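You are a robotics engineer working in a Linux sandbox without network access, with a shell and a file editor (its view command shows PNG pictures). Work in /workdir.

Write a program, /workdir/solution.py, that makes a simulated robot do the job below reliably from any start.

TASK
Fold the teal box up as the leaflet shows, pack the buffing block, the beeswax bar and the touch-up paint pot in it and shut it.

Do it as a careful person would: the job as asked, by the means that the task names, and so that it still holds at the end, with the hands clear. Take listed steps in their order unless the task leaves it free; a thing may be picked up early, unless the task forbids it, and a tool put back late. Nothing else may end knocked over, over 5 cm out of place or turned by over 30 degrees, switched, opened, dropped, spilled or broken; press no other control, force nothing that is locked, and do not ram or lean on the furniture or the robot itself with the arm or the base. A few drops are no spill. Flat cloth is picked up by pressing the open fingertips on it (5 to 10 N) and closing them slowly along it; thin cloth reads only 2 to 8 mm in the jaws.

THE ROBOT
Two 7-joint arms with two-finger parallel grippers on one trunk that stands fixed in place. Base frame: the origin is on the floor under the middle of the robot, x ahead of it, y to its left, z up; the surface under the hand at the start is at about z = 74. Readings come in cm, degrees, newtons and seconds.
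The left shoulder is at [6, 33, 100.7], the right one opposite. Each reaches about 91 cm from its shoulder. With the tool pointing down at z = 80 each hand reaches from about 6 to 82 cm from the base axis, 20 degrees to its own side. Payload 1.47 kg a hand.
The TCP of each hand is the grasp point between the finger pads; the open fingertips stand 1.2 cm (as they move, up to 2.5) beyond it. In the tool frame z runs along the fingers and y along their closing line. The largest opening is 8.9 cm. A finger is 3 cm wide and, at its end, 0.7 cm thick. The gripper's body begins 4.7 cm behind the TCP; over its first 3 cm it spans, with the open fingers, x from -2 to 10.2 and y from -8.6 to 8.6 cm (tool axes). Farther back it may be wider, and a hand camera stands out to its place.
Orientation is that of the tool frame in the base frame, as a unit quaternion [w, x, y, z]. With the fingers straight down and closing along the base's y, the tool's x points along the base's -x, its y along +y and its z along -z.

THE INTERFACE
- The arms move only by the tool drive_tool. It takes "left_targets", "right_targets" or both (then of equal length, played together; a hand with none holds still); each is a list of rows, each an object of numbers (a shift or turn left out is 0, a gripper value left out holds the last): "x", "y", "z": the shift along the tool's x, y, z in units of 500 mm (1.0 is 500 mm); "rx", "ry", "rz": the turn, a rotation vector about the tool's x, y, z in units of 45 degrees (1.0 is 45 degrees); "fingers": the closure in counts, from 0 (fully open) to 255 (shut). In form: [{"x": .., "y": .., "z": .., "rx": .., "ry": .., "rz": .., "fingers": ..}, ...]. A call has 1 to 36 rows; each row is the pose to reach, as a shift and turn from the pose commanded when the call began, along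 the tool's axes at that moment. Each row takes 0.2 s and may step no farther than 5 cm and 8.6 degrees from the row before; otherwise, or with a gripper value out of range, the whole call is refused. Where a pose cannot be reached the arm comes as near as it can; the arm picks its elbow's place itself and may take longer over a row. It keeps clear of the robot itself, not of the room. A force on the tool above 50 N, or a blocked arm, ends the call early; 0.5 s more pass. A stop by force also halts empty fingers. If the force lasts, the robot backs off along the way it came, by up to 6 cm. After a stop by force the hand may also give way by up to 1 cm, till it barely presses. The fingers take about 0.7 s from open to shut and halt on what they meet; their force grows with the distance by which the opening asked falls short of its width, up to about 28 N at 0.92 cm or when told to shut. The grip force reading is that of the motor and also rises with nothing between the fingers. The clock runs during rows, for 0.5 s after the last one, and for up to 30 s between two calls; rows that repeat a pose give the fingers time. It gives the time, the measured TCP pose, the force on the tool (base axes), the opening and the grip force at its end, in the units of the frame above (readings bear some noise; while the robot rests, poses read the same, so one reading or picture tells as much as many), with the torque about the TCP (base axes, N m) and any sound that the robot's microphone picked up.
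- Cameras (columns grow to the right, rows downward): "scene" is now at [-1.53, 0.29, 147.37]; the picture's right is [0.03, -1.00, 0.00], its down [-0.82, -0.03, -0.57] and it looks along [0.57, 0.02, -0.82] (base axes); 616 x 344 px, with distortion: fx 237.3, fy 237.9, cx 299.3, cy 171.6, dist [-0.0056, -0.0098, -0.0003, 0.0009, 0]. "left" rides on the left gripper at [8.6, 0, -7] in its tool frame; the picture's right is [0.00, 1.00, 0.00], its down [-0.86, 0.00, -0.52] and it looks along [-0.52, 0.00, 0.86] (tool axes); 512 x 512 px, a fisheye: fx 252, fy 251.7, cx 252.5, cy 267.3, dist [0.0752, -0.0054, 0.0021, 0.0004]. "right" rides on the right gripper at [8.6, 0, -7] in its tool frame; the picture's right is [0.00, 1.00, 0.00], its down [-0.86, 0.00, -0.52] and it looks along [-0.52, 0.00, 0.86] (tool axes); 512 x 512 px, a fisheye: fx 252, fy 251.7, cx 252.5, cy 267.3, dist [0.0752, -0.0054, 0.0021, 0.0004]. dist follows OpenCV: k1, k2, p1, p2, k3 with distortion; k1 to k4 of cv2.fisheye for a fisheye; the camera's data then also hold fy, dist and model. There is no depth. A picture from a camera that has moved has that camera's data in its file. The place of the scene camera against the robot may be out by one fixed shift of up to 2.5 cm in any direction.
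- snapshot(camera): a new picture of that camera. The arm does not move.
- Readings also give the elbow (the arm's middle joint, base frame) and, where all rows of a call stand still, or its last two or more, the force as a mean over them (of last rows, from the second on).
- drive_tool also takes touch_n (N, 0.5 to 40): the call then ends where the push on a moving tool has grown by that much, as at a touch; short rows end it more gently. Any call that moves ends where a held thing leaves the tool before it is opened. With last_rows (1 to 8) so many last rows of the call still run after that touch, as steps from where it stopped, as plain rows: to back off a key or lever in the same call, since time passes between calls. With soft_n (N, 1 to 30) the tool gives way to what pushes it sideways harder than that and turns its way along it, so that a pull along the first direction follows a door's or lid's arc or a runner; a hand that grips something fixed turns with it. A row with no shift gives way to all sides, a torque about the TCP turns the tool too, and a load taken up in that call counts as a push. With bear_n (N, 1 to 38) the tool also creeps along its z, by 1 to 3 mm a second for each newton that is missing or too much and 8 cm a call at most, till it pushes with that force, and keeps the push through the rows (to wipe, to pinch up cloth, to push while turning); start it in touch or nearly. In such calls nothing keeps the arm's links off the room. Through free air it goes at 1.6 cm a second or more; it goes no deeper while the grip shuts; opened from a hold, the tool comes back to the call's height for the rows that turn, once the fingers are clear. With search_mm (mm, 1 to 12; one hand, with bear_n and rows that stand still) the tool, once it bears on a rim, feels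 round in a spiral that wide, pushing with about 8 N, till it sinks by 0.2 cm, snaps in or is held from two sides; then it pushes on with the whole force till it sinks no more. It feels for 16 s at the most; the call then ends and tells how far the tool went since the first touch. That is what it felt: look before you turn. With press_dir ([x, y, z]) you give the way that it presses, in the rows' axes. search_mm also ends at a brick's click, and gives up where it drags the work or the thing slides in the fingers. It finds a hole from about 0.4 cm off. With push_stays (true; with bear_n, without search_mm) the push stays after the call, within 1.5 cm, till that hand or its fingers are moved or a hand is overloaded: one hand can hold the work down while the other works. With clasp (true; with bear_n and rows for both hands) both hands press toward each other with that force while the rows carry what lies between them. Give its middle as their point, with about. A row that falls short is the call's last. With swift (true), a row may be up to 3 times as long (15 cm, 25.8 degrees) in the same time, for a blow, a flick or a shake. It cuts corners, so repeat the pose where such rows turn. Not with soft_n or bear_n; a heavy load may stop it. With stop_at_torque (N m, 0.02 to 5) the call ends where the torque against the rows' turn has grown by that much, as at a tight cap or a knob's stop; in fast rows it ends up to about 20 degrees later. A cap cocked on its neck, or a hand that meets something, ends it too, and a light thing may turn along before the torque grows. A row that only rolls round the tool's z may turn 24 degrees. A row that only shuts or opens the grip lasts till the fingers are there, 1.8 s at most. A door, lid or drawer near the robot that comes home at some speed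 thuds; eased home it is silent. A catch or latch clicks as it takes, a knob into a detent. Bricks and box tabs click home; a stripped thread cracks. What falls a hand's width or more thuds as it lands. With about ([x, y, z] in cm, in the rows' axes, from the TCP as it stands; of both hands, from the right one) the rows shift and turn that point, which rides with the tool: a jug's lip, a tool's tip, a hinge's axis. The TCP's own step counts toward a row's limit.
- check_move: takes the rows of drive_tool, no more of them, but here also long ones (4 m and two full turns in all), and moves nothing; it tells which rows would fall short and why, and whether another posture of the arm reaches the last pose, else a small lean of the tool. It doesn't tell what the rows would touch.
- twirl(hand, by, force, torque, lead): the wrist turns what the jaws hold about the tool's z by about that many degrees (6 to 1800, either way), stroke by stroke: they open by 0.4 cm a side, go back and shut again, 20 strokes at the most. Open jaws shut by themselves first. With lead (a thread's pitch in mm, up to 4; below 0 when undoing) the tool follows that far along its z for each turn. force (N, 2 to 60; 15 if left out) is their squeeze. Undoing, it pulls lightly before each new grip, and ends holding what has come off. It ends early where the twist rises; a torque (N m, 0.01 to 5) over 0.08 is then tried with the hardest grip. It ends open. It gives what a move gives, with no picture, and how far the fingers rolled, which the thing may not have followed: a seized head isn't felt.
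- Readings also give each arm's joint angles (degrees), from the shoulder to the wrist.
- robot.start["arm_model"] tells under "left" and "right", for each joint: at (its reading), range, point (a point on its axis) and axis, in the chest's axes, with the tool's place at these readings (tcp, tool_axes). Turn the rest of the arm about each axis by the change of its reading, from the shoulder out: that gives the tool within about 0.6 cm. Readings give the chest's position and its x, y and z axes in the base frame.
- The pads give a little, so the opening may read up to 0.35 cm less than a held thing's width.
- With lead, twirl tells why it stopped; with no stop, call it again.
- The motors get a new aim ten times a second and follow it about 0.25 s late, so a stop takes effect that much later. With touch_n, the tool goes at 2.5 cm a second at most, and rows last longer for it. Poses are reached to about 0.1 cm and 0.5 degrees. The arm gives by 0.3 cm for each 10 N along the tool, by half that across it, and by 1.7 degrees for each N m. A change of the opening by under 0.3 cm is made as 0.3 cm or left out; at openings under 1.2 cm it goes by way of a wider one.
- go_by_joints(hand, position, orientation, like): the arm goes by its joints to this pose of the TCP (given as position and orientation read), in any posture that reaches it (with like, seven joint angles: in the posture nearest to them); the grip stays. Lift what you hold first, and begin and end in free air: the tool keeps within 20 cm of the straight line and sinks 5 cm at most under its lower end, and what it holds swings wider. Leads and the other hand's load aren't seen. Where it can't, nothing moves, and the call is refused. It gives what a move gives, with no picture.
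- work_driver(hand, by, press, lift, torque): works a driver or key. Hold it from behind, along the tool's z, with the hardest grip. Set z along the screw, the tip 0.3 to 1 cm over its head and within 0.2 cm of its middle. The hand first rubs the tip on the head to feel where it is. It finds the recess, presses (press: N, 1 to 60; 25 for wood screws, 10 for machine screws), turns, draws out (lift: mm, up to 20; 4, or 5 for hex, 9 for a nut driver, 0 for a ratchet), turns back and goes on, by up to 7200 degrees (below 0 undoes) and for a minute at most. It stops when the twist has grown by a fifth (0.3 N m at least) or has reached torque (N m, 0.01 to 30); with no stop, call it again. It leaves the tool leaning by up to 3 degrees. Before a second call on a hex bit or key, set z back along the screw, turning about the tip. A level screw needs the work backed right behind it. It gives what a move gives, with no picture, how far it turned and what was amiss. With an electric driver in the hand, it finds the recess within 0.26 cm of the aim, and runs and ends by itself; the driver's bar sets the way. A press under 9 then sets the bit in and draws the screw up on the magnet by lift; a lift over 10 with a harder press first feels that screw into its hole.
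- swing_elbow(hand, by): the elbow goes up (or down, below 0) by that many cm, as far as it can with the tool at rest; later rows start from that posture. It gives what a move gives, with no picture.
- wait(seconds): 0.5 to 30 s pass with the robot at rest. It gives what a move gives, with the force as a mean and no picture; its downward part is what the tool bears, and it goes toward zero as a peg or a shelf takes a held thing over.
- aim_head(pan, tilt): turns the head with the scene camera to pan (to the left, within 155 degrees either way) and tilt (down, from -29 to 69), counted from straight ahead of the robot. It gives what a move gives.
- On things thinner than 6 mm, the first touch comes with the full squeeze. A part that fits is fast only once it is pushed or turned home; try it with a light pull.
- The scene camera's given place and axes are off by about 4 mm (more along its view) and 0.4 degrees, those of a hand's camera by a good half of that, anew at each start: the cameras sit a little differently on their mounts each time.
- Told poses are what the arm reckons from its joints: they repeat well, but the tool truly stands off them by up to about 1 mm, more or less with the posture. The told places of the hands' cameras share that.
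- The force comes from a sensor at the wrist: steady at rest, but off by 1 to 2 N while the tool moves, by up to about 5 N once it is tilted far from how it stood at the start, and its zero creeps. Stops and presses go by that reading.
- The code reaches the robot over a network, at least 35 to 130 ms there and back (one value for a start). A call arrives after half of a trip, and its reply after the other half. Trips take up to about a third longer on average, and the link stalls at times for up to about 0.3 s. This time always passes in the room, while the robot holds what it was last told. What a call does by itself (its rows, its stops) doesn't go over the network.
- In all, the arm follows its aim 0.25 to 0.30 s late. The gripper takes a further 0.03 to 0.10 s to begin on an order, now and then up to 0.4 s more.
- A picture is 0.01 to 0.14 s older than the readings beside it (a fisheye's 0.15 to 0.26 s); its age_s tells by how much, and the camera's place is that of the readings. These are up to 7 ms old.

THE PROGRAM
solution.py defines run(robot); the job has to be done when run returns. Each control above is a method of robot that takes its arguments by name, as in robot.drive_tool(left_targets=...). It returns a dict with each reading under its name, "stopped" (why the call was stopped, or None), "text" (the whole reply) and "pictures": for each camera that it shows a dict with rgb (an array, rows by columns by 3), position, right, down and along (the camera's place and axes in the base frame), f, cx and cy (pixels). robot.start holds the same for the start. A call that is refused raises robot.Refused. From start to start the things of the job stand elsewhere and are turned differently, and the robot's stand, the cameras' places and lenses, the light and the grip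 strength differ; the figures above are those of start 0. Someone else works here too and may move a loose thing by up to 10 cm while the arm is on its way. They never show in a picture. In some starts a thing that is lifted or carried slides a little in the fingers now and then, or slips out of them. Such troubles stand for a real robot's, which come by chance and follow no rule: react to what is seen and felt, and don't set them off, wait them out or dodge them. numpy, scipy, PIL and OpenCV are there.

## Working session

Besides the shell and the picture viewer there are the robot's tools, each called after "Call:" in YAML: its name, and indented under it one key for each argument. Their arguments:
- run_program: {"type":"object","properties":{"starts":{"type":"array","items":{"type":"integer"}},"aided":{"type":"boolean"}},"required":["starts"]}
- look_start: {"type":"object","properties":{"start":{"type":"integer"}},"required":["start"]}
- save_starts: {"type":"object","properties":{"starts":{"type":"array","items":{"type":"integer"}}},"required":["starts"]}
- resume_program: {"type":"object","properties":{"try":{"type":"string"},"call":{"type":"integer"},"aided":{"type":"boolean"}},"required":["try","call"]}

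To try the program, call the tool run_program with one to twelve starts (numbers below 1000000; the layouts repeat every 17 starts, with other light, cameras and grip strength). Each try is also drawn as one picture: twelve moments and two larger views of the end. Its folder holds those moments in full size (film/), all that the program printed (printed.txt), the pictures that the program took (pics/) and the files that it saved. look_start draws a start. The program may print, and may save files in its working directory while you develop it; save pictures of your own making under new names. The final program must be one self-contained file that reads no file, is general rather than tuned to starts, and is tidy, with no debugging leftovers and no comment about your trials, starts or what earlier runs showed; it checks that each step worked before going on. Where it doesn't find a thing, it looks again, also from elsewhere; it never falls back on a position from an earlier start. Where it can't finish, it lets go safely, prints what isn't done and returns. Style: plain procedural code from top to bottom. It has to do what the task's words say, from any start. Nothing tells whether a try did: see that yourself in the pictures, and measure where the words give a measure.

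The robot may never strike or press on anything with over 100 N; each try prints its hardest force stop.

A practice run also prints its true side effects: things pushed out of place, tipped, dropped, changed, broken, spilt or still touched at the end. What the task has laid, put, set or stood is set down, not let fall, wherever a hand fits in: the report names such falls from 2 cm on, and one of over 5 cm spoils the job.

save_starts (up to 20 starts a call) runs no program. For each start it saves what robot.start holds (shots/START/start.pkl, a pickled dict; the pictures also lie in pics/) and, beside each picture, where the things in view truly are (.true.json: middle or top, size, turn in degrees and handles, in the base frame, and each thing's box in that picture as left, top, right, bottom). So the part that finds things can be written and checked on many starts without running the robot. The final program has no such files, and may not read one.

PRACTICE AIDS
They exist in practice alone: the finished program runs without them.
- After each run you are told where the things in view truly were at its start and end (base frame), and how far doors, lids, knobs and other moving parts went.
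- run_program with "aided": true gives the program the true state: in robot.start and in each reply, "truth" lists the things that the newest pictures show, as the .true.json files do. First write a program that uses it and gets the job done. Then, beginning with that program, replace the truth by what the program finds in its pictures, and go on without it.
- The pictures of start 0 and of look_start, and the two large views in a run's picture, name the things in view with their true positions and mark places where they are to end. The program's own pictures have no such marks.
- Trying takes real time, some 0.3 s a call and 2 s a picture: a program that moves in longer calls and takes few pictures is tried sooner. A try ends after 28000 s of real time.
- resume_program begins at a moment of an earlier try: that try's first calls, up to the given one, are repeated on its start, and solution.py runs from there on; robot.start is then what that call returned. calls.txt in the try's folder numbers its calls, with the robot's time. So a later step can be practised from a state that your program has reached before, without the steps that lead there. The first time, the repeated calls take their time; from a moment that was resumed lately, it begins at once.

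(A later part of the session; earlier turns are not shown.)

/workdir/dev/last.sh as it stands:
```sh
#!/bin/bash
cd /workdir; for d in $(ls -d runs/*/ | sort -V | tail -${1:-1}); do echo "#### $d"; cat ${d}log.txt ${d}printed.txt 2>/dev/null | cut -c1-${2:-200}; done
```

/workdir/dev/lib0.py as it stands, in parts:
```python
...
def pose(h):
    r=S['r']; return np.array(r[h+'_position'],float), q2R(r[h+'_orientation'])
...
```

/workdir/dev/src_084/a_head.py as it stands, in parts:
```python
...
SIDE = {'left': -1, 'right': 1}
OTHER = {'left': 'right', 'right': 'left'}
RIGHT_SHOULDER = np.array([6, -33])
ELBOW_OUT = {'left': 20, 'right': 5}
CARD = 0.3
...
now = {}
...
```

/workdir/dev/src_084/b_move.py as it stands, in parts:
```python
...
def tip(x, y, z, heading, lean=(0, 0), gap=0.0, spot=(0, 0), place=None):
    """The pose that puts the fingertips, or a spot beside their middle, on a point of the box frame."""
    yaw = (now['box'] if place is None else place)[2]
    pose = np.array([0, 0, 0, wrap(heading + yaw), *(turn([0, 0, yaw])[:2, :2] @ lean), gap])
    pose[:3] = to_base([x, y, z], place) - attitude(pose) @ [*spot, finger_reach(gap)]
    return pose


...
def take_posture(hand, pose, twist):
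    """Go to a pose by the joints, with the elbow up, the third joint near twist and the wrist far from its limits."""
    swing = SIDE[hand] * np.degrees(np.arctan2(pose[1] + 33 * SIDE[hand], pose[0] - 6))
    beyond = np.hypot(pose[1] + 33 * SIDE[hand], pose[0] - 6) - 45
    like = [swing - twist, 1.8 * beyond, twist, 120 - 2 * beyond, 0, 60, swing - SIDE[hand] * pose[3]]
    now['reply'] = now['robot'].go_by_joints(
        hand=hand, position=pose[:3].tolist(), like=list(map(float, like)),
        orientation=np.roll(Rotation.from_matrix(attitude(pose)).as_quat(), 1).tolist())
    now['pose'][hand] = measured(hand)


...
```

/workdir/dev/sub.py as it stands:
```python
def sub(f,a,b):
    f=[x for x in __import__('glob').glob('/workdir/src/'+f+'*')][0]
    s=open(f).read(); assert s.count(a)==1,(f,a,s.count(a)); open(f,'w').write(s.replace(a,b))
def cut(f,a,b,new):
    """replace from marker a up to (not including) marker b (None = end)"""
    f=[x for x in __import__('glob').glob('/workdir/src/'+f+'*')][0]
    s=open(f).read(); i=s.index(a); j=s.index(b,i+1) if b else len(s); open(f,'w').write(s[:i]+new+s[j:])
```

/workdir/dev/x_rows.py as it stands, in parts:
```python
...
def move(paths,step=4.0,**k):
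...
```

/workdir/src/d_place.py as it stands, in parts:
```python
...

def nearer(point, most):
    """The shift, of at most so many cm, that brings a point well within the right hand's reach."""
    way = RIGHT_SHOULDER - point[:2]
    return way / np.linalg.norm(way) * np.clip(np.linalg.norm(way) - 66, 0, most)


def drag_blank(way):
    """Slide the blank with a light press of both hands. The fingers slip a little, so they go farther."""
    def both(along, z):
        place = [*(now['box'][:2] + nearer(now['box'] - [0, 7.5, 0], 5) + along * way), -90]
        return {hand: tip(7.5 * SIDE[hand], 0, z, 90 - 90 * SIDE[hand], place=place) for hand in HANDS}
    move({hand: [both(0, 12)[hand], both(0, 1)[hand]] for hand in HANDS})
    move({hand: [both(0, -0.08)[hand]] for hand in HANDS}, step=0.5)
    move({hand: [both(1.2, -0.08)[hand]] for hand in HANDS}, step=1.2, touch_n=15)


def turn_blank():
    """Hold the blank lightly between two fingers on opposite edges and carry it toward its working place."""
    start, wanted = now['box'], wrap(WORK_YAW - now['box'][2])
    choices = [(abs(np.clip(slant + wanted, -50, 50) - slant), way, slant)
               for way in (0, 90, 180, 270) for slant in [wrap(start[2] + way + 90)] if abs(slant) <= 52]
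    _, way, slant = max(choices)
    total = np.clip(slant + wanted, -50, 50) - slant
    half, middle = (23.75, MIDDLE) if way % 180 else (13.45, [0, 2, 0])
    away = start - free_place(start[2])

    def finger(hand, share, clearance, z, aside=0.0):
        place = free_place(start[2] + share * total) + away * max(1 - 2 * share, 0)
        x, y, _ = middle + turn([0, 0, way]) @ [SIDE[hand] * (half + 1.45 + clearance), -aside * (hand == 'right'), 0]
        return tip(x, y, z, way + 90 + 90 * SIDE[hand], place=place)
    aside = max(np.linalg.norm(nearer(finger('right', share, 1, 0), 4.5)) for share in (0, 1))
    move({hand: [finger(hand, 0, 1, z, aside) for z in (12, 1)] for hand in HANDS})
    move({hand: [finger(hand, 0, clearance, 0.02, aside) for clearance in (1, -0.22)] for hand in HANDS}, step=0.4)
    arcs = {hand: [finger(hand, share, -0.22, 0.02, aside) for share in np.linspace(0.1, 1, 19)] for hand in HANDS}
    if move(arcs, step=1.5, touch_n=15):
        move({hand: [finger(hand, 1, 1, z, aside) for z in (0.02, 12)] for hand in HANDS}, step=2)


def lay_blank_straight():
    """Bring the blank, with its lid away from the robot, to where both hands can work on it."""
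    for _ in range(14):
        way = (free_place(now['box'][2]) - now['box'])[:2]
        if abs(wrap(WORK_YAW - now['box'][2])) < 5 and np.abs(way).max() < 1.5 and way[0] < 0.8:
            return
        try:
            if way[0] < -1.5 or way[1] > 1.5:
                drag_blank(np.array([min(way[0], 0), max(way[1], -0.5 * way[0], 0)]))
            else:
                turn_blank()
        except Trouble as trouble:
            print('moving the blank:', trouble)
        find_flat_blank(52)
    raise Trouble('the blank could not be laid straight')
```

```bash
cd /workdir && dev/last.sh 1 | cut -c1-170
```

```text
#### runs/094_start30/
 25 drag_blank l:(-6.9,-2.9,1.0)F(-0,0,0) r:(6.9,2.9,1.0)F(0,0,0)
 26 drag_blank l:(-6.9,-2.9,0.2)F(0,-3,8) r:(6.9,2.9,0.2)F(3,-0,5)
 27 drag_blank off=(-2.1,-0.6,0.1),-2.3,t0 l:(-9.4,-4.0,0.2)F(-1,-1,1) r:(4.4,1.7,0.2)F(2,-1,6)
 32 found 1.00 (41.4,17.8,-114.5) off=(-0.2,-0.0,0.2),-0.5,t0
 33 drag_blank off=(-0.2,-0.0,0.2),-0.5,t0 l:(-6.7,-3.0,1.0)F(-0,0,0) r:(6.8,3.2,0.7)F(0,0,-0)
 34 drag_blank off=(-0.2,-0.0,0.1),-0.5,t0 l:(-6.8,-3.0,0.2)F(0,-3,8) r:(6.9,3.2,0.2)F(4,-1,9)
 35 drag_blank off=(-0.9,-0.1,0.1),-0.5,t0 l:(-7.2,-3.2,0.2)F(0,-0,1) r:(6.3,3.2,0.2)F(0,-0,1)
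 40 found 1.00 (41.7,18.5,-114.9)
 41 drag_blank l:(-6.8,-3.2,1.0)F(-0,0,-0) r:(6.8,3.2,0.9)F(-0,0,-0)
 42 drag_blank l:(-6.8,-3.1,0.2)F(0,-3,8) r:(6.8,3.2,0.2)F(3,-0,6)
 43 drag_blank off=(-0.7,-0.1,0.1),-1.1,t0 l:(-7.2,-3.2,0.2)F(-0,-0,1) r:(6.3,3.1,0.2)F(1,-0,1)
 48 found 0.99 (41.9,19.1,-115.3)
 49 drag_blank l:(-6.8,-3.2,1.0)F(-0,-0,-0) r:(6.8,3.2,0.9)F(0,0,-0)
 50 drag_blank l:(-6.8,-3.1,0.2)F(0,-3,10) r:(6.8,3.3,0.2)F(3,0,5)
 51 drag_blank off=(-1.1,-0.2,0.1),-0.7,t0 l:(-7.5,-3.5,0.2)F(-0,-0,1) r:(5.9,3.0,0.2)F(0,-0,1)
 56 found 0.99 (42.1,19.9,-115.9) off=(-0.2,-0.0,0.1),-0.1,t0
 57 drag_blank off=(-0.2,-0.0,0.1),-0.1,t0 l:(-6.7,-3.3,0.9)F(-0,-0,-0) r:(6.8,3.3,1.0)F(0,-0,-0)
 58 drag_blank off=(-0.2,-0.0,0.1),-0.1,t0 l:(-6.8,-3.2,0.2)F(1,-3,8) r:(6.7,3.3,0.2)F(2,-0,4)
 59 drag_blank off=(-1.2,-0.3,0.1),-1.1,t0 l:(-7.8,-3.6,0.2)F(-0,-0,0) r:(5.7,2.9,0.2)F(0,-0,1)
 64 found 1.00 (42.4,21.1,-116.9)
 65 drag_blank l:(-6.6,-3.3,0.9)F(-0,0,0) r:(6.7,3.5,1.0)F(0,0,-0)
 66 drag_blank l:(-6.7,-3.3,0.2)F(1,-2,8) r:(6.6,3.5,0.2)F(2,0,5)
 67 drag_blank off=(-0.9,-0.3,0.1),-1.1,t0 l:(-7.3,-3.7,0.2)F(0,-1,2) r:(6.0,3.1,0.2)F(1,-0,1)
 72 found 1.00 (42.5,21.8,-117.6) off=(-0.2,-0.1,0.2),-0.4,t0
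 73 drag_blank off=(-0.2,-0.1,0.2),-0.4,t0 l:(-6.7,-3.5,0.9)F(-0,0,0) r:(6.7,3.4,1.0)F(0,0,-0)
 74 drag_blank off=(-0.2,-0.1,0.1),-0.4,t0 l:(-6.7,-3.5,0.2)F(1,-3,8) r:(6.6,3.5,0.2)F(2,0,5)
 75 drag_blank off=(-1.3,-0.5,0.1),-1.4,t0 l:(-7.7,-3.9,0.2)F(-0,-0,1) r:(5.7,2.9,0.2)F(0,0,1)
 80 found 1.00 (42.6,23.0,-118.5) off=(-0.2,-0.0,0.1),-0.5,t0
 81 turn_blank off=(-0.2,-0.0,0.1),-0.5,t0 l:(-15.8,2.1,1.1)F(0,0,0) r:(15.8,2.1,1.0)F(0,0,0)
 82 turn_blank l:(-15.0,2.1,0.1)F(-6,0,-0) r:(14.9,2.1,-0.1)F(7,0,4)
 83 turn_blank off=(6.3,1.9,0.2),36.5,t0 l:(-6.9,-5.3,-0.1)F(-5,-3,0) r:(17.1,12.6,-0.1)F(5,4,-0)
 84 turn_blank off=(6.3,1.9,0.2),36.5,t0 l:(-7.7,-5.9,12.0)F(0,0,-0) r:(17.8,13.0,12.0)F(0,0,-0)
 88 found 1.00 (41.3,16.4,-81.7)
== 88 lay_bla (41,16,-82)
```

```bash
cd /workdir && sed -i 's/touch_n=15/touch_n=30/; s/both(0, -0.08)/both(0, 0)/; s/both(1.2, -0.08)/both(1.2, 0)/; s/for _ in range(14)/for _ in range(20)/' src/d_place.py && python3 dev/mk2.py 088_start30@24 +1:2
```

```text
runs/088_start30 24
```

Call:
resume_program:
  try: "runs/088_start30"
  call: 24
  aided: true

```text
start 30: the program ran to its end; ended at 97 s after 24 calls; force stops 1, the hardest at 50 N; side effects: none; picture: runs/095_start30/film.png
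truly, at the start (base frame, cm): teal box middle [41.1, 15.9, 74.1], turned -113.0 degrees; buffing block middle [54.2, -10.2, 75.9], turned 142.0 degrees; teal box inside top [41.2, 15.9, 74.3], turned -113.0 degrees; beeswax bar middle [49.8, -16.9, 75.9], turned 153.0 degrees; touch-up paint pot middle [45.4, -23.6, 76.1], turned 147.0 degrees; teal box back wall middle [50.1, 12.1, 74.1], turned to -0.0 degrees (shut 90.0, open 0.0); small goods board middle [49.8, -16.9, 74.4], turned 147.0 degrees; teal box right side middle [36.8, 5.7, 74.1], turned to 0.0 degrees (shut 90.0, open 0.0); teal box right back ear middle [45.8, 2.0, 74.1], turned to 0.0 degrees (shut 90.0, open 0.0); teal box left side middle [45.4, 26.1, 74.1], turned to 0.0 degrees (shut 90.0, open 0.0); teal box left back ear middle [54.4, 22.3, 74.1], turned to 0.0 degrees (shut 90.0, open 0.0); teal box lid middle [58.7, 8.5, 74.1], turned to 0.0 degrees (shut 90.0, open 0.0); teal box front wall middle [32.0, 19.8, 74.1], turned to -0.0 degrees (shut 90.0, open 0.0); teal box right lid wing middle [55.1, -0.9, 74.1], turned to 0.0 degrees (shut 90.0, open 0.0); teal box right front ear middle [27.6, 9.7, 74.1], turned to -0.0 degrees (shut 90.0, open 0.0); teal box wall top middle [29.5, 20.8, 74.1], turned to -0.0 degrees (shut 90.0, open 0.0)
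truly, at the end (base frame, cm): teal box middle [41.3, 16.5, 74.2], turned -82.0 degrees; buffing block middle [54.2, -10.2, 75.9], turned 142.0 degrees; teal box inside top [41.5, 16.5, 74.3], turned -82.0 degrees; beeswax bar middle [49.8, -16.9, 75.9], turned 153.0 degrees; touch-up paint pot middle [45.4, -23.6, 76.1], turned 147.0 degrees; small goods board middle [49.8, -16.9, 74.4], turned 147.0 degrees; teal box left back ear middle [49.5, 28.8, 74.2], turned to 0.2 degrees (shut 90.0, open 0.0); teal box left lid wing middle [59.2, 29.1, 74.2], turned to 0.1 degrees (shut 90.0, open 0.0); teal box back wall middle [51.0, 17.8, 74.2], turned to -0.2 degrees (shut 90.0, open 0.0); teal box lid middle [60.2, 19.1, 74.2], turned to 0.2 degrees (shut 90.0, open 0.0); teal box left side middle [39.8, 27.5, 74.2], turned to -0.1 degrees (shut 90.0, open 0.0); teal box lid flap middle [69.0, 20.3, 74.2], turned to 0.0 degrees (shut 90.0, open 0.0); teal box right back ear middle [52.5, 6.9, 74.2], turned to 0.2 degrees (shut 90.0, open 0.0); teal box right lid wing middle [61.9, 9.2, 74.2], turned to 0.1 degrees (shut 90.0, open 0.0); teal box left front ear middle [29.9, 26.1, 74.2], turned to 0.1 degrees (shut 90.0, open 0.0); teal box right side middle [42.8, 5.5, 74.2], turned to -0.0 degrees (shut 90.0, open 0.0)
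truly, parts that move: teal box back wall turns from 90 (shut) to 0 (open) degrees: -0 at the start, -0.3 to -0 on the way, -0.2 at the end; teal box right side turns from 90 (shut) to 0 (open) degrees: 0 at the start, 0 to 0.1 on the way, -0 at the end; teal box right back ear turns from 90 (shut) to 0 (open) degrees: 0 at the start, 0 to 0.2 on the way, 0.2 at the end; teal box left side turns from 90 (shut) to 0 (open) degrees: 0 at the start, -0.1 to 0.1 on the way, -0.1 at the end; teal box left back ear turns from 90 (shut) to 0 (open) degrees: 0 at the start, 0 to 0.3 on the way, 0.2 at the end; teal box lid turns from 90 (shut) to 0 (open) degrees: 0 at the start, 0 to 0.2 on the way, 0.2 at the end; teal box front wall turns from 90 (shut) to 0 (open) degrees: -0 at the start, -0 to 0.1 on the way, 0 at the end; teal box right lid wing turns from 90 (shut) to 0 (open) degrees: 0 at the start, 0 to 0.1 on the way, 0.1 at the end
```

```bash
cd /workdir && dev/last.sh 1 | cut -c1-170
```

```text
#### runs/095_start30/
 25 drag_blank l:(-6.9,-2.9,1.0)F(-0,0,0) r:(6.9,2.9,1.0)F(0,0,0)
 26 drag_blank l:(-6.9,-2.9,0.2)F(1,-2,5) r:(6.9,2.9,0.2)F(2,0,4)
   ! 27 stopped in row 7 (left hand): the force on the tool passed its limit at 50 N ;  (-1,1,4) (-0,1,1)
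 27 drag_blank off=(-4.4,-1.2,0.1),-4.3,t0 l:(-13.0,-5.5,0.2)F(-0,-2,4) r:(0.8,0.1,0.2)F(-1,-1,1)
 32 found 0.99 (41.7,20.1,-116.5)
 33 drag_blank l:(-6.7,-3.3,0.9)F(-0,0,-0) r:(6.8,3.5,1.0)F(0,0,0)
 34 drag_blank off=(-0.2,0.0,0.1),-0.5,t0 l:(-6.7,-3.2,0.2)F(-0,-2,5) r:(6.7,3.6,0.2)F(1,-0,3)
 35 drag_blank off=(-2.7,-1.0,0.1),-2.5,t0 l:(-10.1,-5.0,0.2)F(2,1,5) r:(3.3,1.9,0.2)F(2,1,5)
 40 found 0.99 (41.9,22.8,-118.7) off=(-0.2,-0.0,0.2),-0.3,t0
 41 turn_blank off=(-0.2,-0.0,0.2),-0.3,t0 l:(-15.8,2.1,1.0)F(-0,0,-0) r:(15.9,2.3,1.0)F(0,0,-0)
 42 turn_blank l:(-14.9,2.1,0.1)F(-5,-0,-0) r:(14.9,2.2,0.0)F(6,0,3)
 43 turn_blank off=(6.0,2.5,0.2),36.7,t0 l:(-7.3,-4.7,-0.0)F(-3,-2,-0) r:(16.5,13.3,-0.1)F(3,2,-0)
 44 turn_blank off=(5.9,2.5,0.2),36.7,t0 l:(-8.2,-5.4,12.0)F(-0,0,-0) r:(17.3,13.8,12.0)F(0,0,-0)
 48 found 1.00 (41.3,16.3,-81.8)
== 48 lay_bla (41,16,-82)
```

```bash
cd /workdir && cat > /tmp/e.py <<'E'
exec(open('dev/sub.py').read())
cut('d_',"def nearer(","def turn_blank",'''def drag_blank(way):
    """Slide the blank with a light press on its base. The fingers slip a little, so they start early and go farther."""
    def finger(along, z):
        return tip(0, 0, z, 90, place=[*(now['box'][:2] + along * way), 0])
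    move({'left': [finger(-0.15, z) for z in (12, 1)]})
    move({'left': [finger(-0.15, -0.08)]}, step=0.5)
    move({'left': [finger(1.15, -0.08)]}, step=1.2, touch_n=20)


''')
sub('d_',"""    aside = max(np.linalg.norm(nearer(finger('right', share, 1, 0), 4.5)) for share in (0, 1))
""","""    farthest = max(np.linalg.norm(finger('right', share, 1, 0)[:2] - SHOULDER['right']) for share in (0, 1))
    aside = np.clip(farthest - 66, 0, 4.5)
""")
sub('d_',"touch_n=30","touch_n=15")
sub('d_','''"""Hold the blank lightly between two fingers on opposite edges and carry it toward its working place."""''','''"""Hold the blank lightly between two fingers on opposite edges and carry it toward its working place.
    If the right hand would have to stretch, it takes its edge a little nearer to the robot."""''')
sub('a_',"RIGHT_SHOULDER = np.array([6, -33])\n","SHOULDER = {'left': (6, 33), 'right': (6, -33)}\n")
sub('b_',"""    swing = SIDE[hand] * np.degrees(np.arctan2(pose[1] + 33 * SIDE[hand], pose[0] - 6))
    beyond = np.hypot(pose[1] + 33 * SIDE[hand], pose[0] - 6) - 45
""","""    x, y = pose[:2] - SHOULDER[hand]
    swing, beyond = SIDE[hand] * np.degrees(np.arctan2(y, x)), np.hypot(x, y) - 45
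""")
E
python3 /tmp/e.py; python3 dev/mk2.py 0:2
```

```text
(no output)
```

Call:
run_program:
  starts: [30,31,32,41]
  aided: true

```text
start 30: the program ran to its end; ended at 101 s after 56 calls; force stops 0; side effects: none; picture: runs/096_start30/film.png
truly, at the start (base frame, cm): teal box middle [41.1, 15.9, 74.1], turned -113.0 degrees; buffing block middle [54.2, -10.2, 75.9], turned 142.0 degrees; teal box inside top [41.2, 15.9, 74.3], turned -113.0 degrees; beeswax bar middle [49.8, -16.9, 75.9], turned 153.0 degrees; touch-up paint pot middle [45.4, -23.6, 76.1], turned 147.0 degrees; teal box back wall middle [50.1, 12.1, 74.1], turned to -0.0 degrees (shut 90.0, open 0.0); small goods board middle [49.8, -16.9, 74.4], turned 147.0 degrees; teal box right side middle [36.8, 5.7, 74.1], turned to 0.0 degrees (shut 90.0, open 0.0); teal box right back ear middle [45.8, 2.0, 74.1], turned to 0.0 degrees (shut 90.0, open 0.0); teal box left side middle [45.4, 26.1, 74.1], turned to 0.0 degrees (shut 90.0, open 0.0); teal box left back ear middle [54.4, 22.3, 74.1], turned to 0.0 degrees (shut 90.0, open 0.0); teal box lid middle [58.7, 8.5, 74.1], turned to 0.0 degrees (shut 90.0, open 0.0); teal box front wall middle [32.0, 19.8, 74.1], turned to -0.0 degrees (shut 90.0, open 0.0); teal box right lid wing middle [55.1, -0.9, 74.1], turned to 0.0 degrees (shut 90.0, open 0.0); teal box right front ear middle [27.6, 9.7, 74.1], turned to -0.0 degrees (shut 90.0, open 0.0); teal box wall top middle [29.5, 20.8, 74.1], turned to -0.0 degrees (shut 90.0, open 0.0)
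truly, at the end (base frame, cm): teal box middle [40.8, 16.5, 74.2], turned -82.0 degrees; buffing block middle [54.2, -10.2, 75.9], turned 142.0 degrees; teal box inside top [41.0, 16.6, 74.3], turned -82.0 degrees; beeswax bar middle [49.8, -16.9, 75.9], turned 153.0 degrees; touch-up paint pot middle [45.4, -23.6, 76.1], turned 147.0 degrees; small goods board middle [49.8, -16.9, 74.4], turned 147.0 degrees; teal box left back ear middle [48.9, 28.8, 74.2], turned to 0.2 degrees (shut 90.0, open 0.0); teal box left lid wing middle [58.6, 29.2, 74.2], turned to 0.1 degrees (shut 90.0, open 0.0); teal box back wall middle [50.5, 17.9, 74.2], turned to -0.1 degrees (shut 90.0, open 0.0); teal box lid middle [59.7, 19.2, 74.2], turned to 0.1 degrees (shut 90.0, open 0.0); teal box left side middle [39.2, 27.5, 74.2], turned to -0.1 degrees (shut 90.0, open 0.0); teal box lid flap middle [68.5, 20.5, 74.2], turned to 0.0 degrees (shut 90.0, open 0.0); teal box right back ear middle [52.0, 7.0, 74.2], turned to 0.1 degrees (shut 90.0, open 0.0); teal box right lid wing middle [61.4, 9.3, 74.2], turned to 0.1 degrees (shut 90.0, open 0.0); teal box right side middle [42.3, 5.6, 74.2], turned to -0.0 degrees (shut 90.0, open 0.0); teal box left front ear middle [29.3, 26.1, 74.2], turned to 0.0 degrees (shut 90.0, open 0.0)
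truly, parts that move: teal box back wall turns from 90 (shut) to 0 (open) degrees: -0 at the start, -0.1 to -0 on the way, -0.1 at the end; teal box right side turns from 90 (shut) to 0 (open) degrees: 0 at the start, -0.1 to 0.1 on the way, -0 at the end; teal box right back ear turns from 90 (shut) to 0 (open) degrees: 0 at the start, 0 to 0.1 on the way, 0.1 at the end; teal box left side turns from 90 (shut) to 0 (open) degrees: 0 at the start, -0.1 to 0.2 on the way, -0.1 at the end; teal box left back ear turns from 90 (shut) to 0 (open) degrees: 0 at the start, 0 to 0.2 on the way, 0.2 at the end; teal box lid turns from 90 (shut) to 0 (open) degrees: 0 at the start, 0 to 0.1 on the way, 0.1 at the end; teal box front wall turns from 90 (shut) to 0 (open) degrees: -0 at the start, -0 to -0 on the way, 0 at the end; teal box right lid wing turns from 90 (shut) to 0 (open) degrees: 0 at the start, 0 to 0.1 on the way, 0.1 at the end

start 31: the program ran to its end; ended at 132 s after 60 calls; force stops 0; side effects: none; picture: runs/096_start31/film.png
truly, at the start (base frame, cm): teal box middle [62.3, 22.2, 74.1], turned -28.0 degrees; buffing block middle [42.4, -21.8, 75.9], turned -15.0 degrees; teal box inside top [62.4, 22.3, 74.3], turned -28.0 degrees; beeswax bar middle [43.8, -13.9, 75.9], turned -4.0 degrees; touch-up paint pot middle [45.1, -6.0, 76.1], turned -10.0 degrees; small goods board middle [43.8, -13.9, 74.4], turned -10.0 degrees; teal box left front ear middle [47.9, 18.5, 74.1], turned to -0.0 degrees (shut 90.0, open 0.0); teal box left side middle [52.6, 27.3, 74.1], turned to 0.0 degrees (shut 90.0, open 0.0); teal box wall top middle [56.5, 11.1, 74.1], turned to -0.0 degrees (shut 90.0, open 0.0); teal box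 inner wall middle [55.2, 8.7, 74.1], turned to 0.0 degrees (shut 90.0, open 0.0); teal box front wall middle [57.7, 13.5, 74.1], turned to -0.0 degrees (shut 90.0, open 0.0); teal box left back ear middle [57.2, 36.0, 74.1], turned to 0.0 degrees (shut 90.0, open 0.0); teal box right front ear middle [67.4, 8.1, 74.1], turned to -0.0 degrees (shut 90.0, open 0.0); teal box back wall middle [66.9, 30.8, 74.1], turned to -0.0 degrees (shut 90.0, open 0.0); teal box right side middle [72.1, 17.0, 74.1], turned to 0.0 degrees (shut 90.0, open 0.0)
truly, at the end (base frame, cm): teal box middle [44.3, 21.3, 74.2], turned -82.0 degrees; buffing block middle [42.4, -21.8, 75.9], turned -15.0 degrees; teal box inside top [44.5, 21.4, 74.3], turned -82.0 degrees; beeswax bar middle [43.8, -13.9, 75.9], turned -4.0 degrees; touch-up paint pot middle [45.1, -6.0, 76.1], turned -10.0 degrees; teal box back wall middle [54.1, 22.7, 74.2], turned to -0.1 degrees (shut 90.0, open 0.0); teal box left back ear middle [52.5, 33.6, 74.2], turned to 0.2 degrees (shut 90.0, open 0.0); small goods board middle [43.8, -13.9, 74.4], turned -10.0 degrees; teal box left side middle [42.8, 32.3, 74.2], turned to -0.1 degrees (shut 90.0, open 0.0); teal box lid middle [63.3, 24.0, 74.1], turned to 0.1 degrees (shut 90.0, open 0.0); teal box left lid wing middle [62.2, 33.9, 74.2], turned to 0.0 degrees (shut 90.0, open 0.0); teal box right back ear middle [55.5, 11.7, 74.2], turned to 0.2 degrees (shut 90.0, open 0.0); teal box right side middle [45.8, 10.4, 74.2], turned to -0.0 degrees (shut 90.0, open 0.0); teal box right lid wing middle [64.9, 14.1, 74.2], turned to 0.1 degrees (shut 90.0, open 0.0); teal box front wall middle [34.6, 20.0, 74.2], turned to 0.2 degrees (shut 90.0, open 0.0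); teal box left front ear middle [32.9, 30.9, 74.2], turned to 0.0 degrees (shut 90.0, open 0.0)
truly, parts that move: teal box left front ear turns from 90 (shut) to 0 (open) degrees: -0 at the start, -0 to -0 on the way, 0 at the end; teal box left side turns from 90 (shut) to 0 (open) degrees: 0 at the start, -0.1 to 0.1 on the way, -0.1 at the end; teal box wall top turns from 90 (shut) to 0 (open) degrees: -0 at the start, -0 to -0 on the way, -0 at the end; teal box inner wall turns from 90 (shut) to 0 (open) degrees: 0 at the start, 0 to 0 on the way, -0 at the end; teal box front wall turns from 90 (shut) to 0 (open) degrees: -0 at the start, -0 to 0.2 on the way, 0.2 at the end; teal box left back ear turns from 90 (shut) to 0 (open) degrees: 0 at the start, 0 to 0.2 on the way, 0.2 at the end; teal box right front ear turns from 90 (shut) to 0 (open) degrees: -0 at the start, -0 to -0 on the way, 0 at the end; teal box back wall turns from 90 (shut) to 0 (open) degrees: -0 at the start, -0.1 to 0.1 on the way, -0.1 at the end

start 32: the program ran to its end; ended at 79 s after 39 calls; force stops 0; side effects: none; picture: runs/096_start32/film.png
truly, at the start (base frame, cm): teal box middle [43.1, 10.7, 74.1], turned -49.0 degrees; buffing block middle [35.0, -23.9, 75.9], turned -56.0 degrees; teal box inside top [43.2, 10.8, 74.3], turned -49.0 degrees; beeswax bar middle [41.2, -18.8, 75.9], turned -45.0 degrees; touch-up paint pot middle [47.3, -13.7, 76.1], turned -51.0 degrees; small goods board middle [41.2, -18.8, 74.4], turned -51.0 degrees; teal box front wall middle [35.7, 4.3, 74.1], turned to -0.0 degrees (shut 90.0, open 0.0); teal box wall top middle [33.6, 2.5, 74.1], turned to -0.0 degrees (shut 90.0, open 0.0); teal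 box inner wall middle [31.6, 0.7, 74.1], turned to 0.0 degrees (shut 90.0, open 0.0); teal box right front ear middle [42.8, -4.2, 74.1], turned to -0.0 degrees (shut 90.0, open 0.0); teal box right side middle [50.4, 2.4, 74.1], turned to 0.0 degrees (shut 90.0, open 0.0); teal box left front ear middle [28.3, 12.5, 74.1], turned to -0.0 degrees (shut 90.0, open 0.0); teal box left side middle [35.8, 19.1, 74.1], turned to 0.0 degrees (shut 90.0, open 0.0); teal box back wall middle [50.5, 17.2, 74.1], turned to -0.0 degrees (shut 90.0, open 0.0); teal box right back ear middle [57.7, 8.8, 74.1], turned to 0.0 degrees (shut 90.0, open 0.0); teal box left back ear middle [43.2, 25.5, 74.1], turned to 0.0 degrees (shut 90.0, open 0.0)
truly, at the end (base frame, cm): teal box middle [39.3, 16.1, 74.2], turned -82.0 degrees; buffing block middle [35.0, -23.9, 75.9], turned -56.0 degrees; teal box inside top [39.5, 16.1, 74.3], turned -82.0 degrees; beeswax bar middle [41.2, -18.8, 75.9], turned -45.0 degrees; touch-up paint pot middle [47.3, -13.7, 76.1], turned -51.0 degrees; teal box left back ear middle [47.4, 28.4, 74.2], turned to 0.1 degrees (shut 90.0, open 0.0); teal box left lid wing middle [57.1, 28.8, 74.2], turned to 0.0 degrees (shut 90.0, open 0.0); teal box back wall middle [49.0, 17.5, 74.2], turned to -0.3 degrees (shut 90.0, open 0.0); teal box lid middle [58.2, 18.8, 74.2], turned to 0.2 degrees (shut 90.0, open 0.0); small goods board middle [41.2, -18.8, 74.4], turned -51.0 degrees; teal box left side middle [37.7, 27.0, 74.2], turned to -0.1 degrees (shut 90.0, open 0.0); teal box lid flap middle [67.0, 20.1, 74.2], turned to 0.0 degrees (shut 90.0, open 0.0); teal box right lid wing middle [60.0, 8.9, 74.2], turned to 0.0 degrees (shut 90.0, open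 0.0); teal box right back ear middle [50.6, 6.5, 74.2], turned to 0.1 degrees (shut 90.0, open 0.0); teal box right side middle [40.9, 5.1, 74.2], turned to -0.1 degrees (shut 90.0, open 0.0); teal box left front ear middle [27.8, 25.6, 74.2], turned to 0.1 degrees (shut 90.0, open 0.0)
truly, parts that move: teal box front wall turns from 90 (shut) to 0 (open) degrees: -0 at the start, -0 to 0.1 on the way, 0.1 at the end; teal box wall top turns from 90 (shut) to 0 (open) degrees: -0 at the start, -0 to -0 on the way, -0 at the end; teal box inner wall turns from 90 (shut) to 0 (open) degrees: 0 at the start, 0 to 0 on the way, -0 at the end; teal box right front ear turns from 90 (shut) to 0 (open) degrees: -0 at the start, -0 to 0.1 on the way, 0.1 at the end; teal box right side turns from 90 (shut) to 0 (open) degrees: 0 at the start, -0.1 to 0.1 on the way, -0.1 at the end; teal box left front ear turns from 90 (shut) to 0 (open) degrees: -0 at the start, -0 to 0.1 on the way, 0.1 at the end; teal box left side turns from 90 (shut) to 0 (open) degrees: 0 at the start, -0.1 to 0.1 on the way, -0.1 at the end; teal box back wall turns from 90 (shut) to 0 (open) degrees: -0 at the start, -0.3 to -0 on the way, -0.3 at the end

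start 41: the program ran to its end; ended at 167 s after 73 calls; force stops 0; side effects: none; picture: runs/096_start41/film.png
truly, at the start (base frame, cm): teal box middle [46.7, 4.6, 74.1], turned 87.0 degrees; buffing block middle [31.2, -17.7, 75.9], turned -140.0 degrees; teal box inside top [46.5, 4.6, 74.3], turned 87.0 degrees; beeswax bar middle [36.8, -23.4, 75.9], turned -129.0 degrees; touch-up paint pot middle [42.4, -29.1, 76.1], turned -135.0 degrees; teal box right side middle [47.3, 15.7, 74.1], turned to 0.0 degrees (shut 90.0, open 0.0); teal box right back ear middle [37.6, 16.2, 74.1], turned to 0.0 degrees (shut 90.0, open 0.0); teal box back wall middle [36.8, 5.2, 74.1], turned to -0.0 degrees (shut 90.0, open 0.0); teal box right front ear middle [57.3, 15.0, 74.1], turned to -0.0 degrees (shut 90.0, open 0.0); teal box front wall middle [56.5, 4.0, 74.1], turned to -0.0 degrees (shut 90.0, open 0.0); teal box wall top middle [59.2, 3.9, 74.1], turned to -0.0 degrees (shut 90.0, open 0.0); teal box right lid wing middle [27.9, 15.8, 74.1], turned to 0.0 degrees (shut 90.0, open 0.0); teal box left side middle [46.0, -6.4, 74.1], turned to 0.0 degrees (shut 90.0, open 0.0); teal box lid middle [27.6, 5.7, 74.1], turned to -0.0 degrees (shut 90.0, open 0.0); teal box inner wall middle [61.9, 3.7, 74.1], turned to 0.0 degrees (shut 90.0, open 0.0); teal box left back ear middle [36.2, -5.8, 74.1], turned to 0.0 degrees (shut 90.0, open 0.0)
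truly, at the end (base frame, cm): teal box middle [41.9, 16.1, 74.2], turned -82.0 degrees; buffing block middle [31.2, -17.7, 75.9], turned -140.0 degrees; teal box inside top [42.1, 16.1, 74.3], turned -82.0 degrees; beeswax bar middle [36.8, -23.4, 75.9], turned -129.0 degrees; touch-up paint pot middle [42.4, -29.1, 76.1], turned -135.0 degrees; teal box left back ear middle [50.1, 28.4, 74.2], turned to 0.2 degrees (shut 90.0, open 0.0); teal box left lid wing middle [59.8, 28.7, 74.2], turned to 0.1 degrees (shut 90.0, open 0.0); teal box back wall middle [51.7, 17.4, 74.2], turned to -0.2 degrees (shut 90.0, open 0.0); teal box lid middle [60.9, 18.7, 74.2], turned to 0.2 degrees (shut 90.0, open 0.0); teal box left side middle [40.4, 27.1, 74.2], turned to -0.1 degrees (shut 90.0, open 0.0); small goods board middle [36.8, -23.4, 74.4], turned -135.0 degrees; teal box lid flap middle [69.6, 19.9, 74.2], turned to -0.0 degrees (shut 90.0, open 0.0); teal box right back ear middle [53.1, 6.5, 74.2], turned to 0.2 degrees (shut 90.0, open 0.0); teal box right lid wing middle [62.5, 8.8, 74.2], turned to 0.1 degrees (shut 90.0, open 0.0); teal box left front ear middle [30.5, 25.7, 74.2], turned to 0.0 degrees (shut 90.0, open 0.0); teal box right side middle [43.4, 5.1, 74.2], turned to -0.1 degrees (shut 90.0, open 0.0)
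truly, parts that move: teal box right side turns from 90 (shut) to 0 (open) degrees: 0 at the start, -0.1 to 0.1 on the way, -0.1 at the end; teal box right back ear turns from 90 (shut) to 0 (open) degrees: 0 at the start, 0 to 0.2 on the way, 0.2 at the end; teal box back wall turns from 90 (shut) to 0 (open) degrees: -0 at the start, -0.2 to 0.2 on the way, -0.2 at the end; teal box right front ear turns from 90 (shut) to 0 (open) degrees: -0 at the start, -0 to 0.1 on the way, 0.1 at the end; teal box front wall turns from 90 (shut) to 0 (open) degrees: -0 at the start, -0 to 0.1 on the way, 0 at the end; teal box wall top turns from 90 (shut) to 0 (open) degrees: -0 at the start, -0 to -0 on the way, 0 at the end; teal box right lid wing turns from 90 (shut) to 0 (open) degrees: 0 at the start, 0 to 0.1 on the way, 0.1 at the end; teal box left side turns from 90 (shut) to 0 (open) degrees: 0 at the start, -0.1 to 0 on the way, -0.1 at the end
```

```bash
cd /workdir && dev/last.sh 4 | grep -v "room\|calib" | cut -c1-150
```

```text
#### runs/096_start30/
  8 found 1.00 (41.2,15.5,-112.9) off=(-0.3,-0.3,0.1),-0.1,t0
== 24 survey( (41,16,-113)
 32 found 1.00 (41.3,17.5,-113.2) off=(-0.2,0.0,0.1),-0.8,t0
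 40 found 0.99 (41.7,20.1,-113.9)
 48 found 0.99 (41.8,22.2,-114.6) off=(-0.2,-0.1,0.2),-0.4,t0
 56 found 0.99 (40.7,16.3,-81.5) off=(-0.2,0.1,0.2),-0.5,t0
== 56 lay_bla (41,16,-81)
#### runs/096_start31/
  7 found 0.99 (62.5,22.2,-28.1) off=(-0.2,-0.1,0.1),0.1,t0
== 25 survey( (62,22,-28)
 34 found 0.99 (50.2,28.6,-33.7)
 43 found 0.99 (48.0,29.8,-34.7)
 52 found 0.99 (45.8,24.5,-50.1)
 60 found 0.98 (44.4,21.3,-82.3)
== 60 lay_bla (44,21,-82)
#### runs/096_start32/
  7 found 1.00 (43.2,10.9,-48.9) off=(0.0,-0.2,0.1),-0.1,t0
== 23 survey( (43,11,-49)
 31 found 1.00 (43.0,15.9,-51.0)
 39 found 1.00 (39.4,16.1,-82.1)
== 39 lay_bla (39,16,-82)
#### runs/096_start41/
  7 found 0.99 (46.6,4.8,86.6) off=(-0.2,-0.1,0.1),0.4,t0
== 23 survey( (47,5,87)
   ! 24 left hand out of reach: row 1 (row 1: the arm would meet the other arm; short by 1.0 cm and 0.0 degrees) (0,0,0) (0,0,0)
moving the blank: a pose is out of reach
 30 found 1.00 (46.7,4.6,86.7)
 38 found 0.98 (47.7,12.9,90.8)
 46 found 0.99 (48.1,15.8,92.0)
 55 found 1.00 (53.0,13.6,40.0)
 65 found 1.00 (44.2,12.7,-50.4)
 73 found 1.00 (41.9,16.0,-82.1)
== 73 lay_bla (42,16,-82)
```

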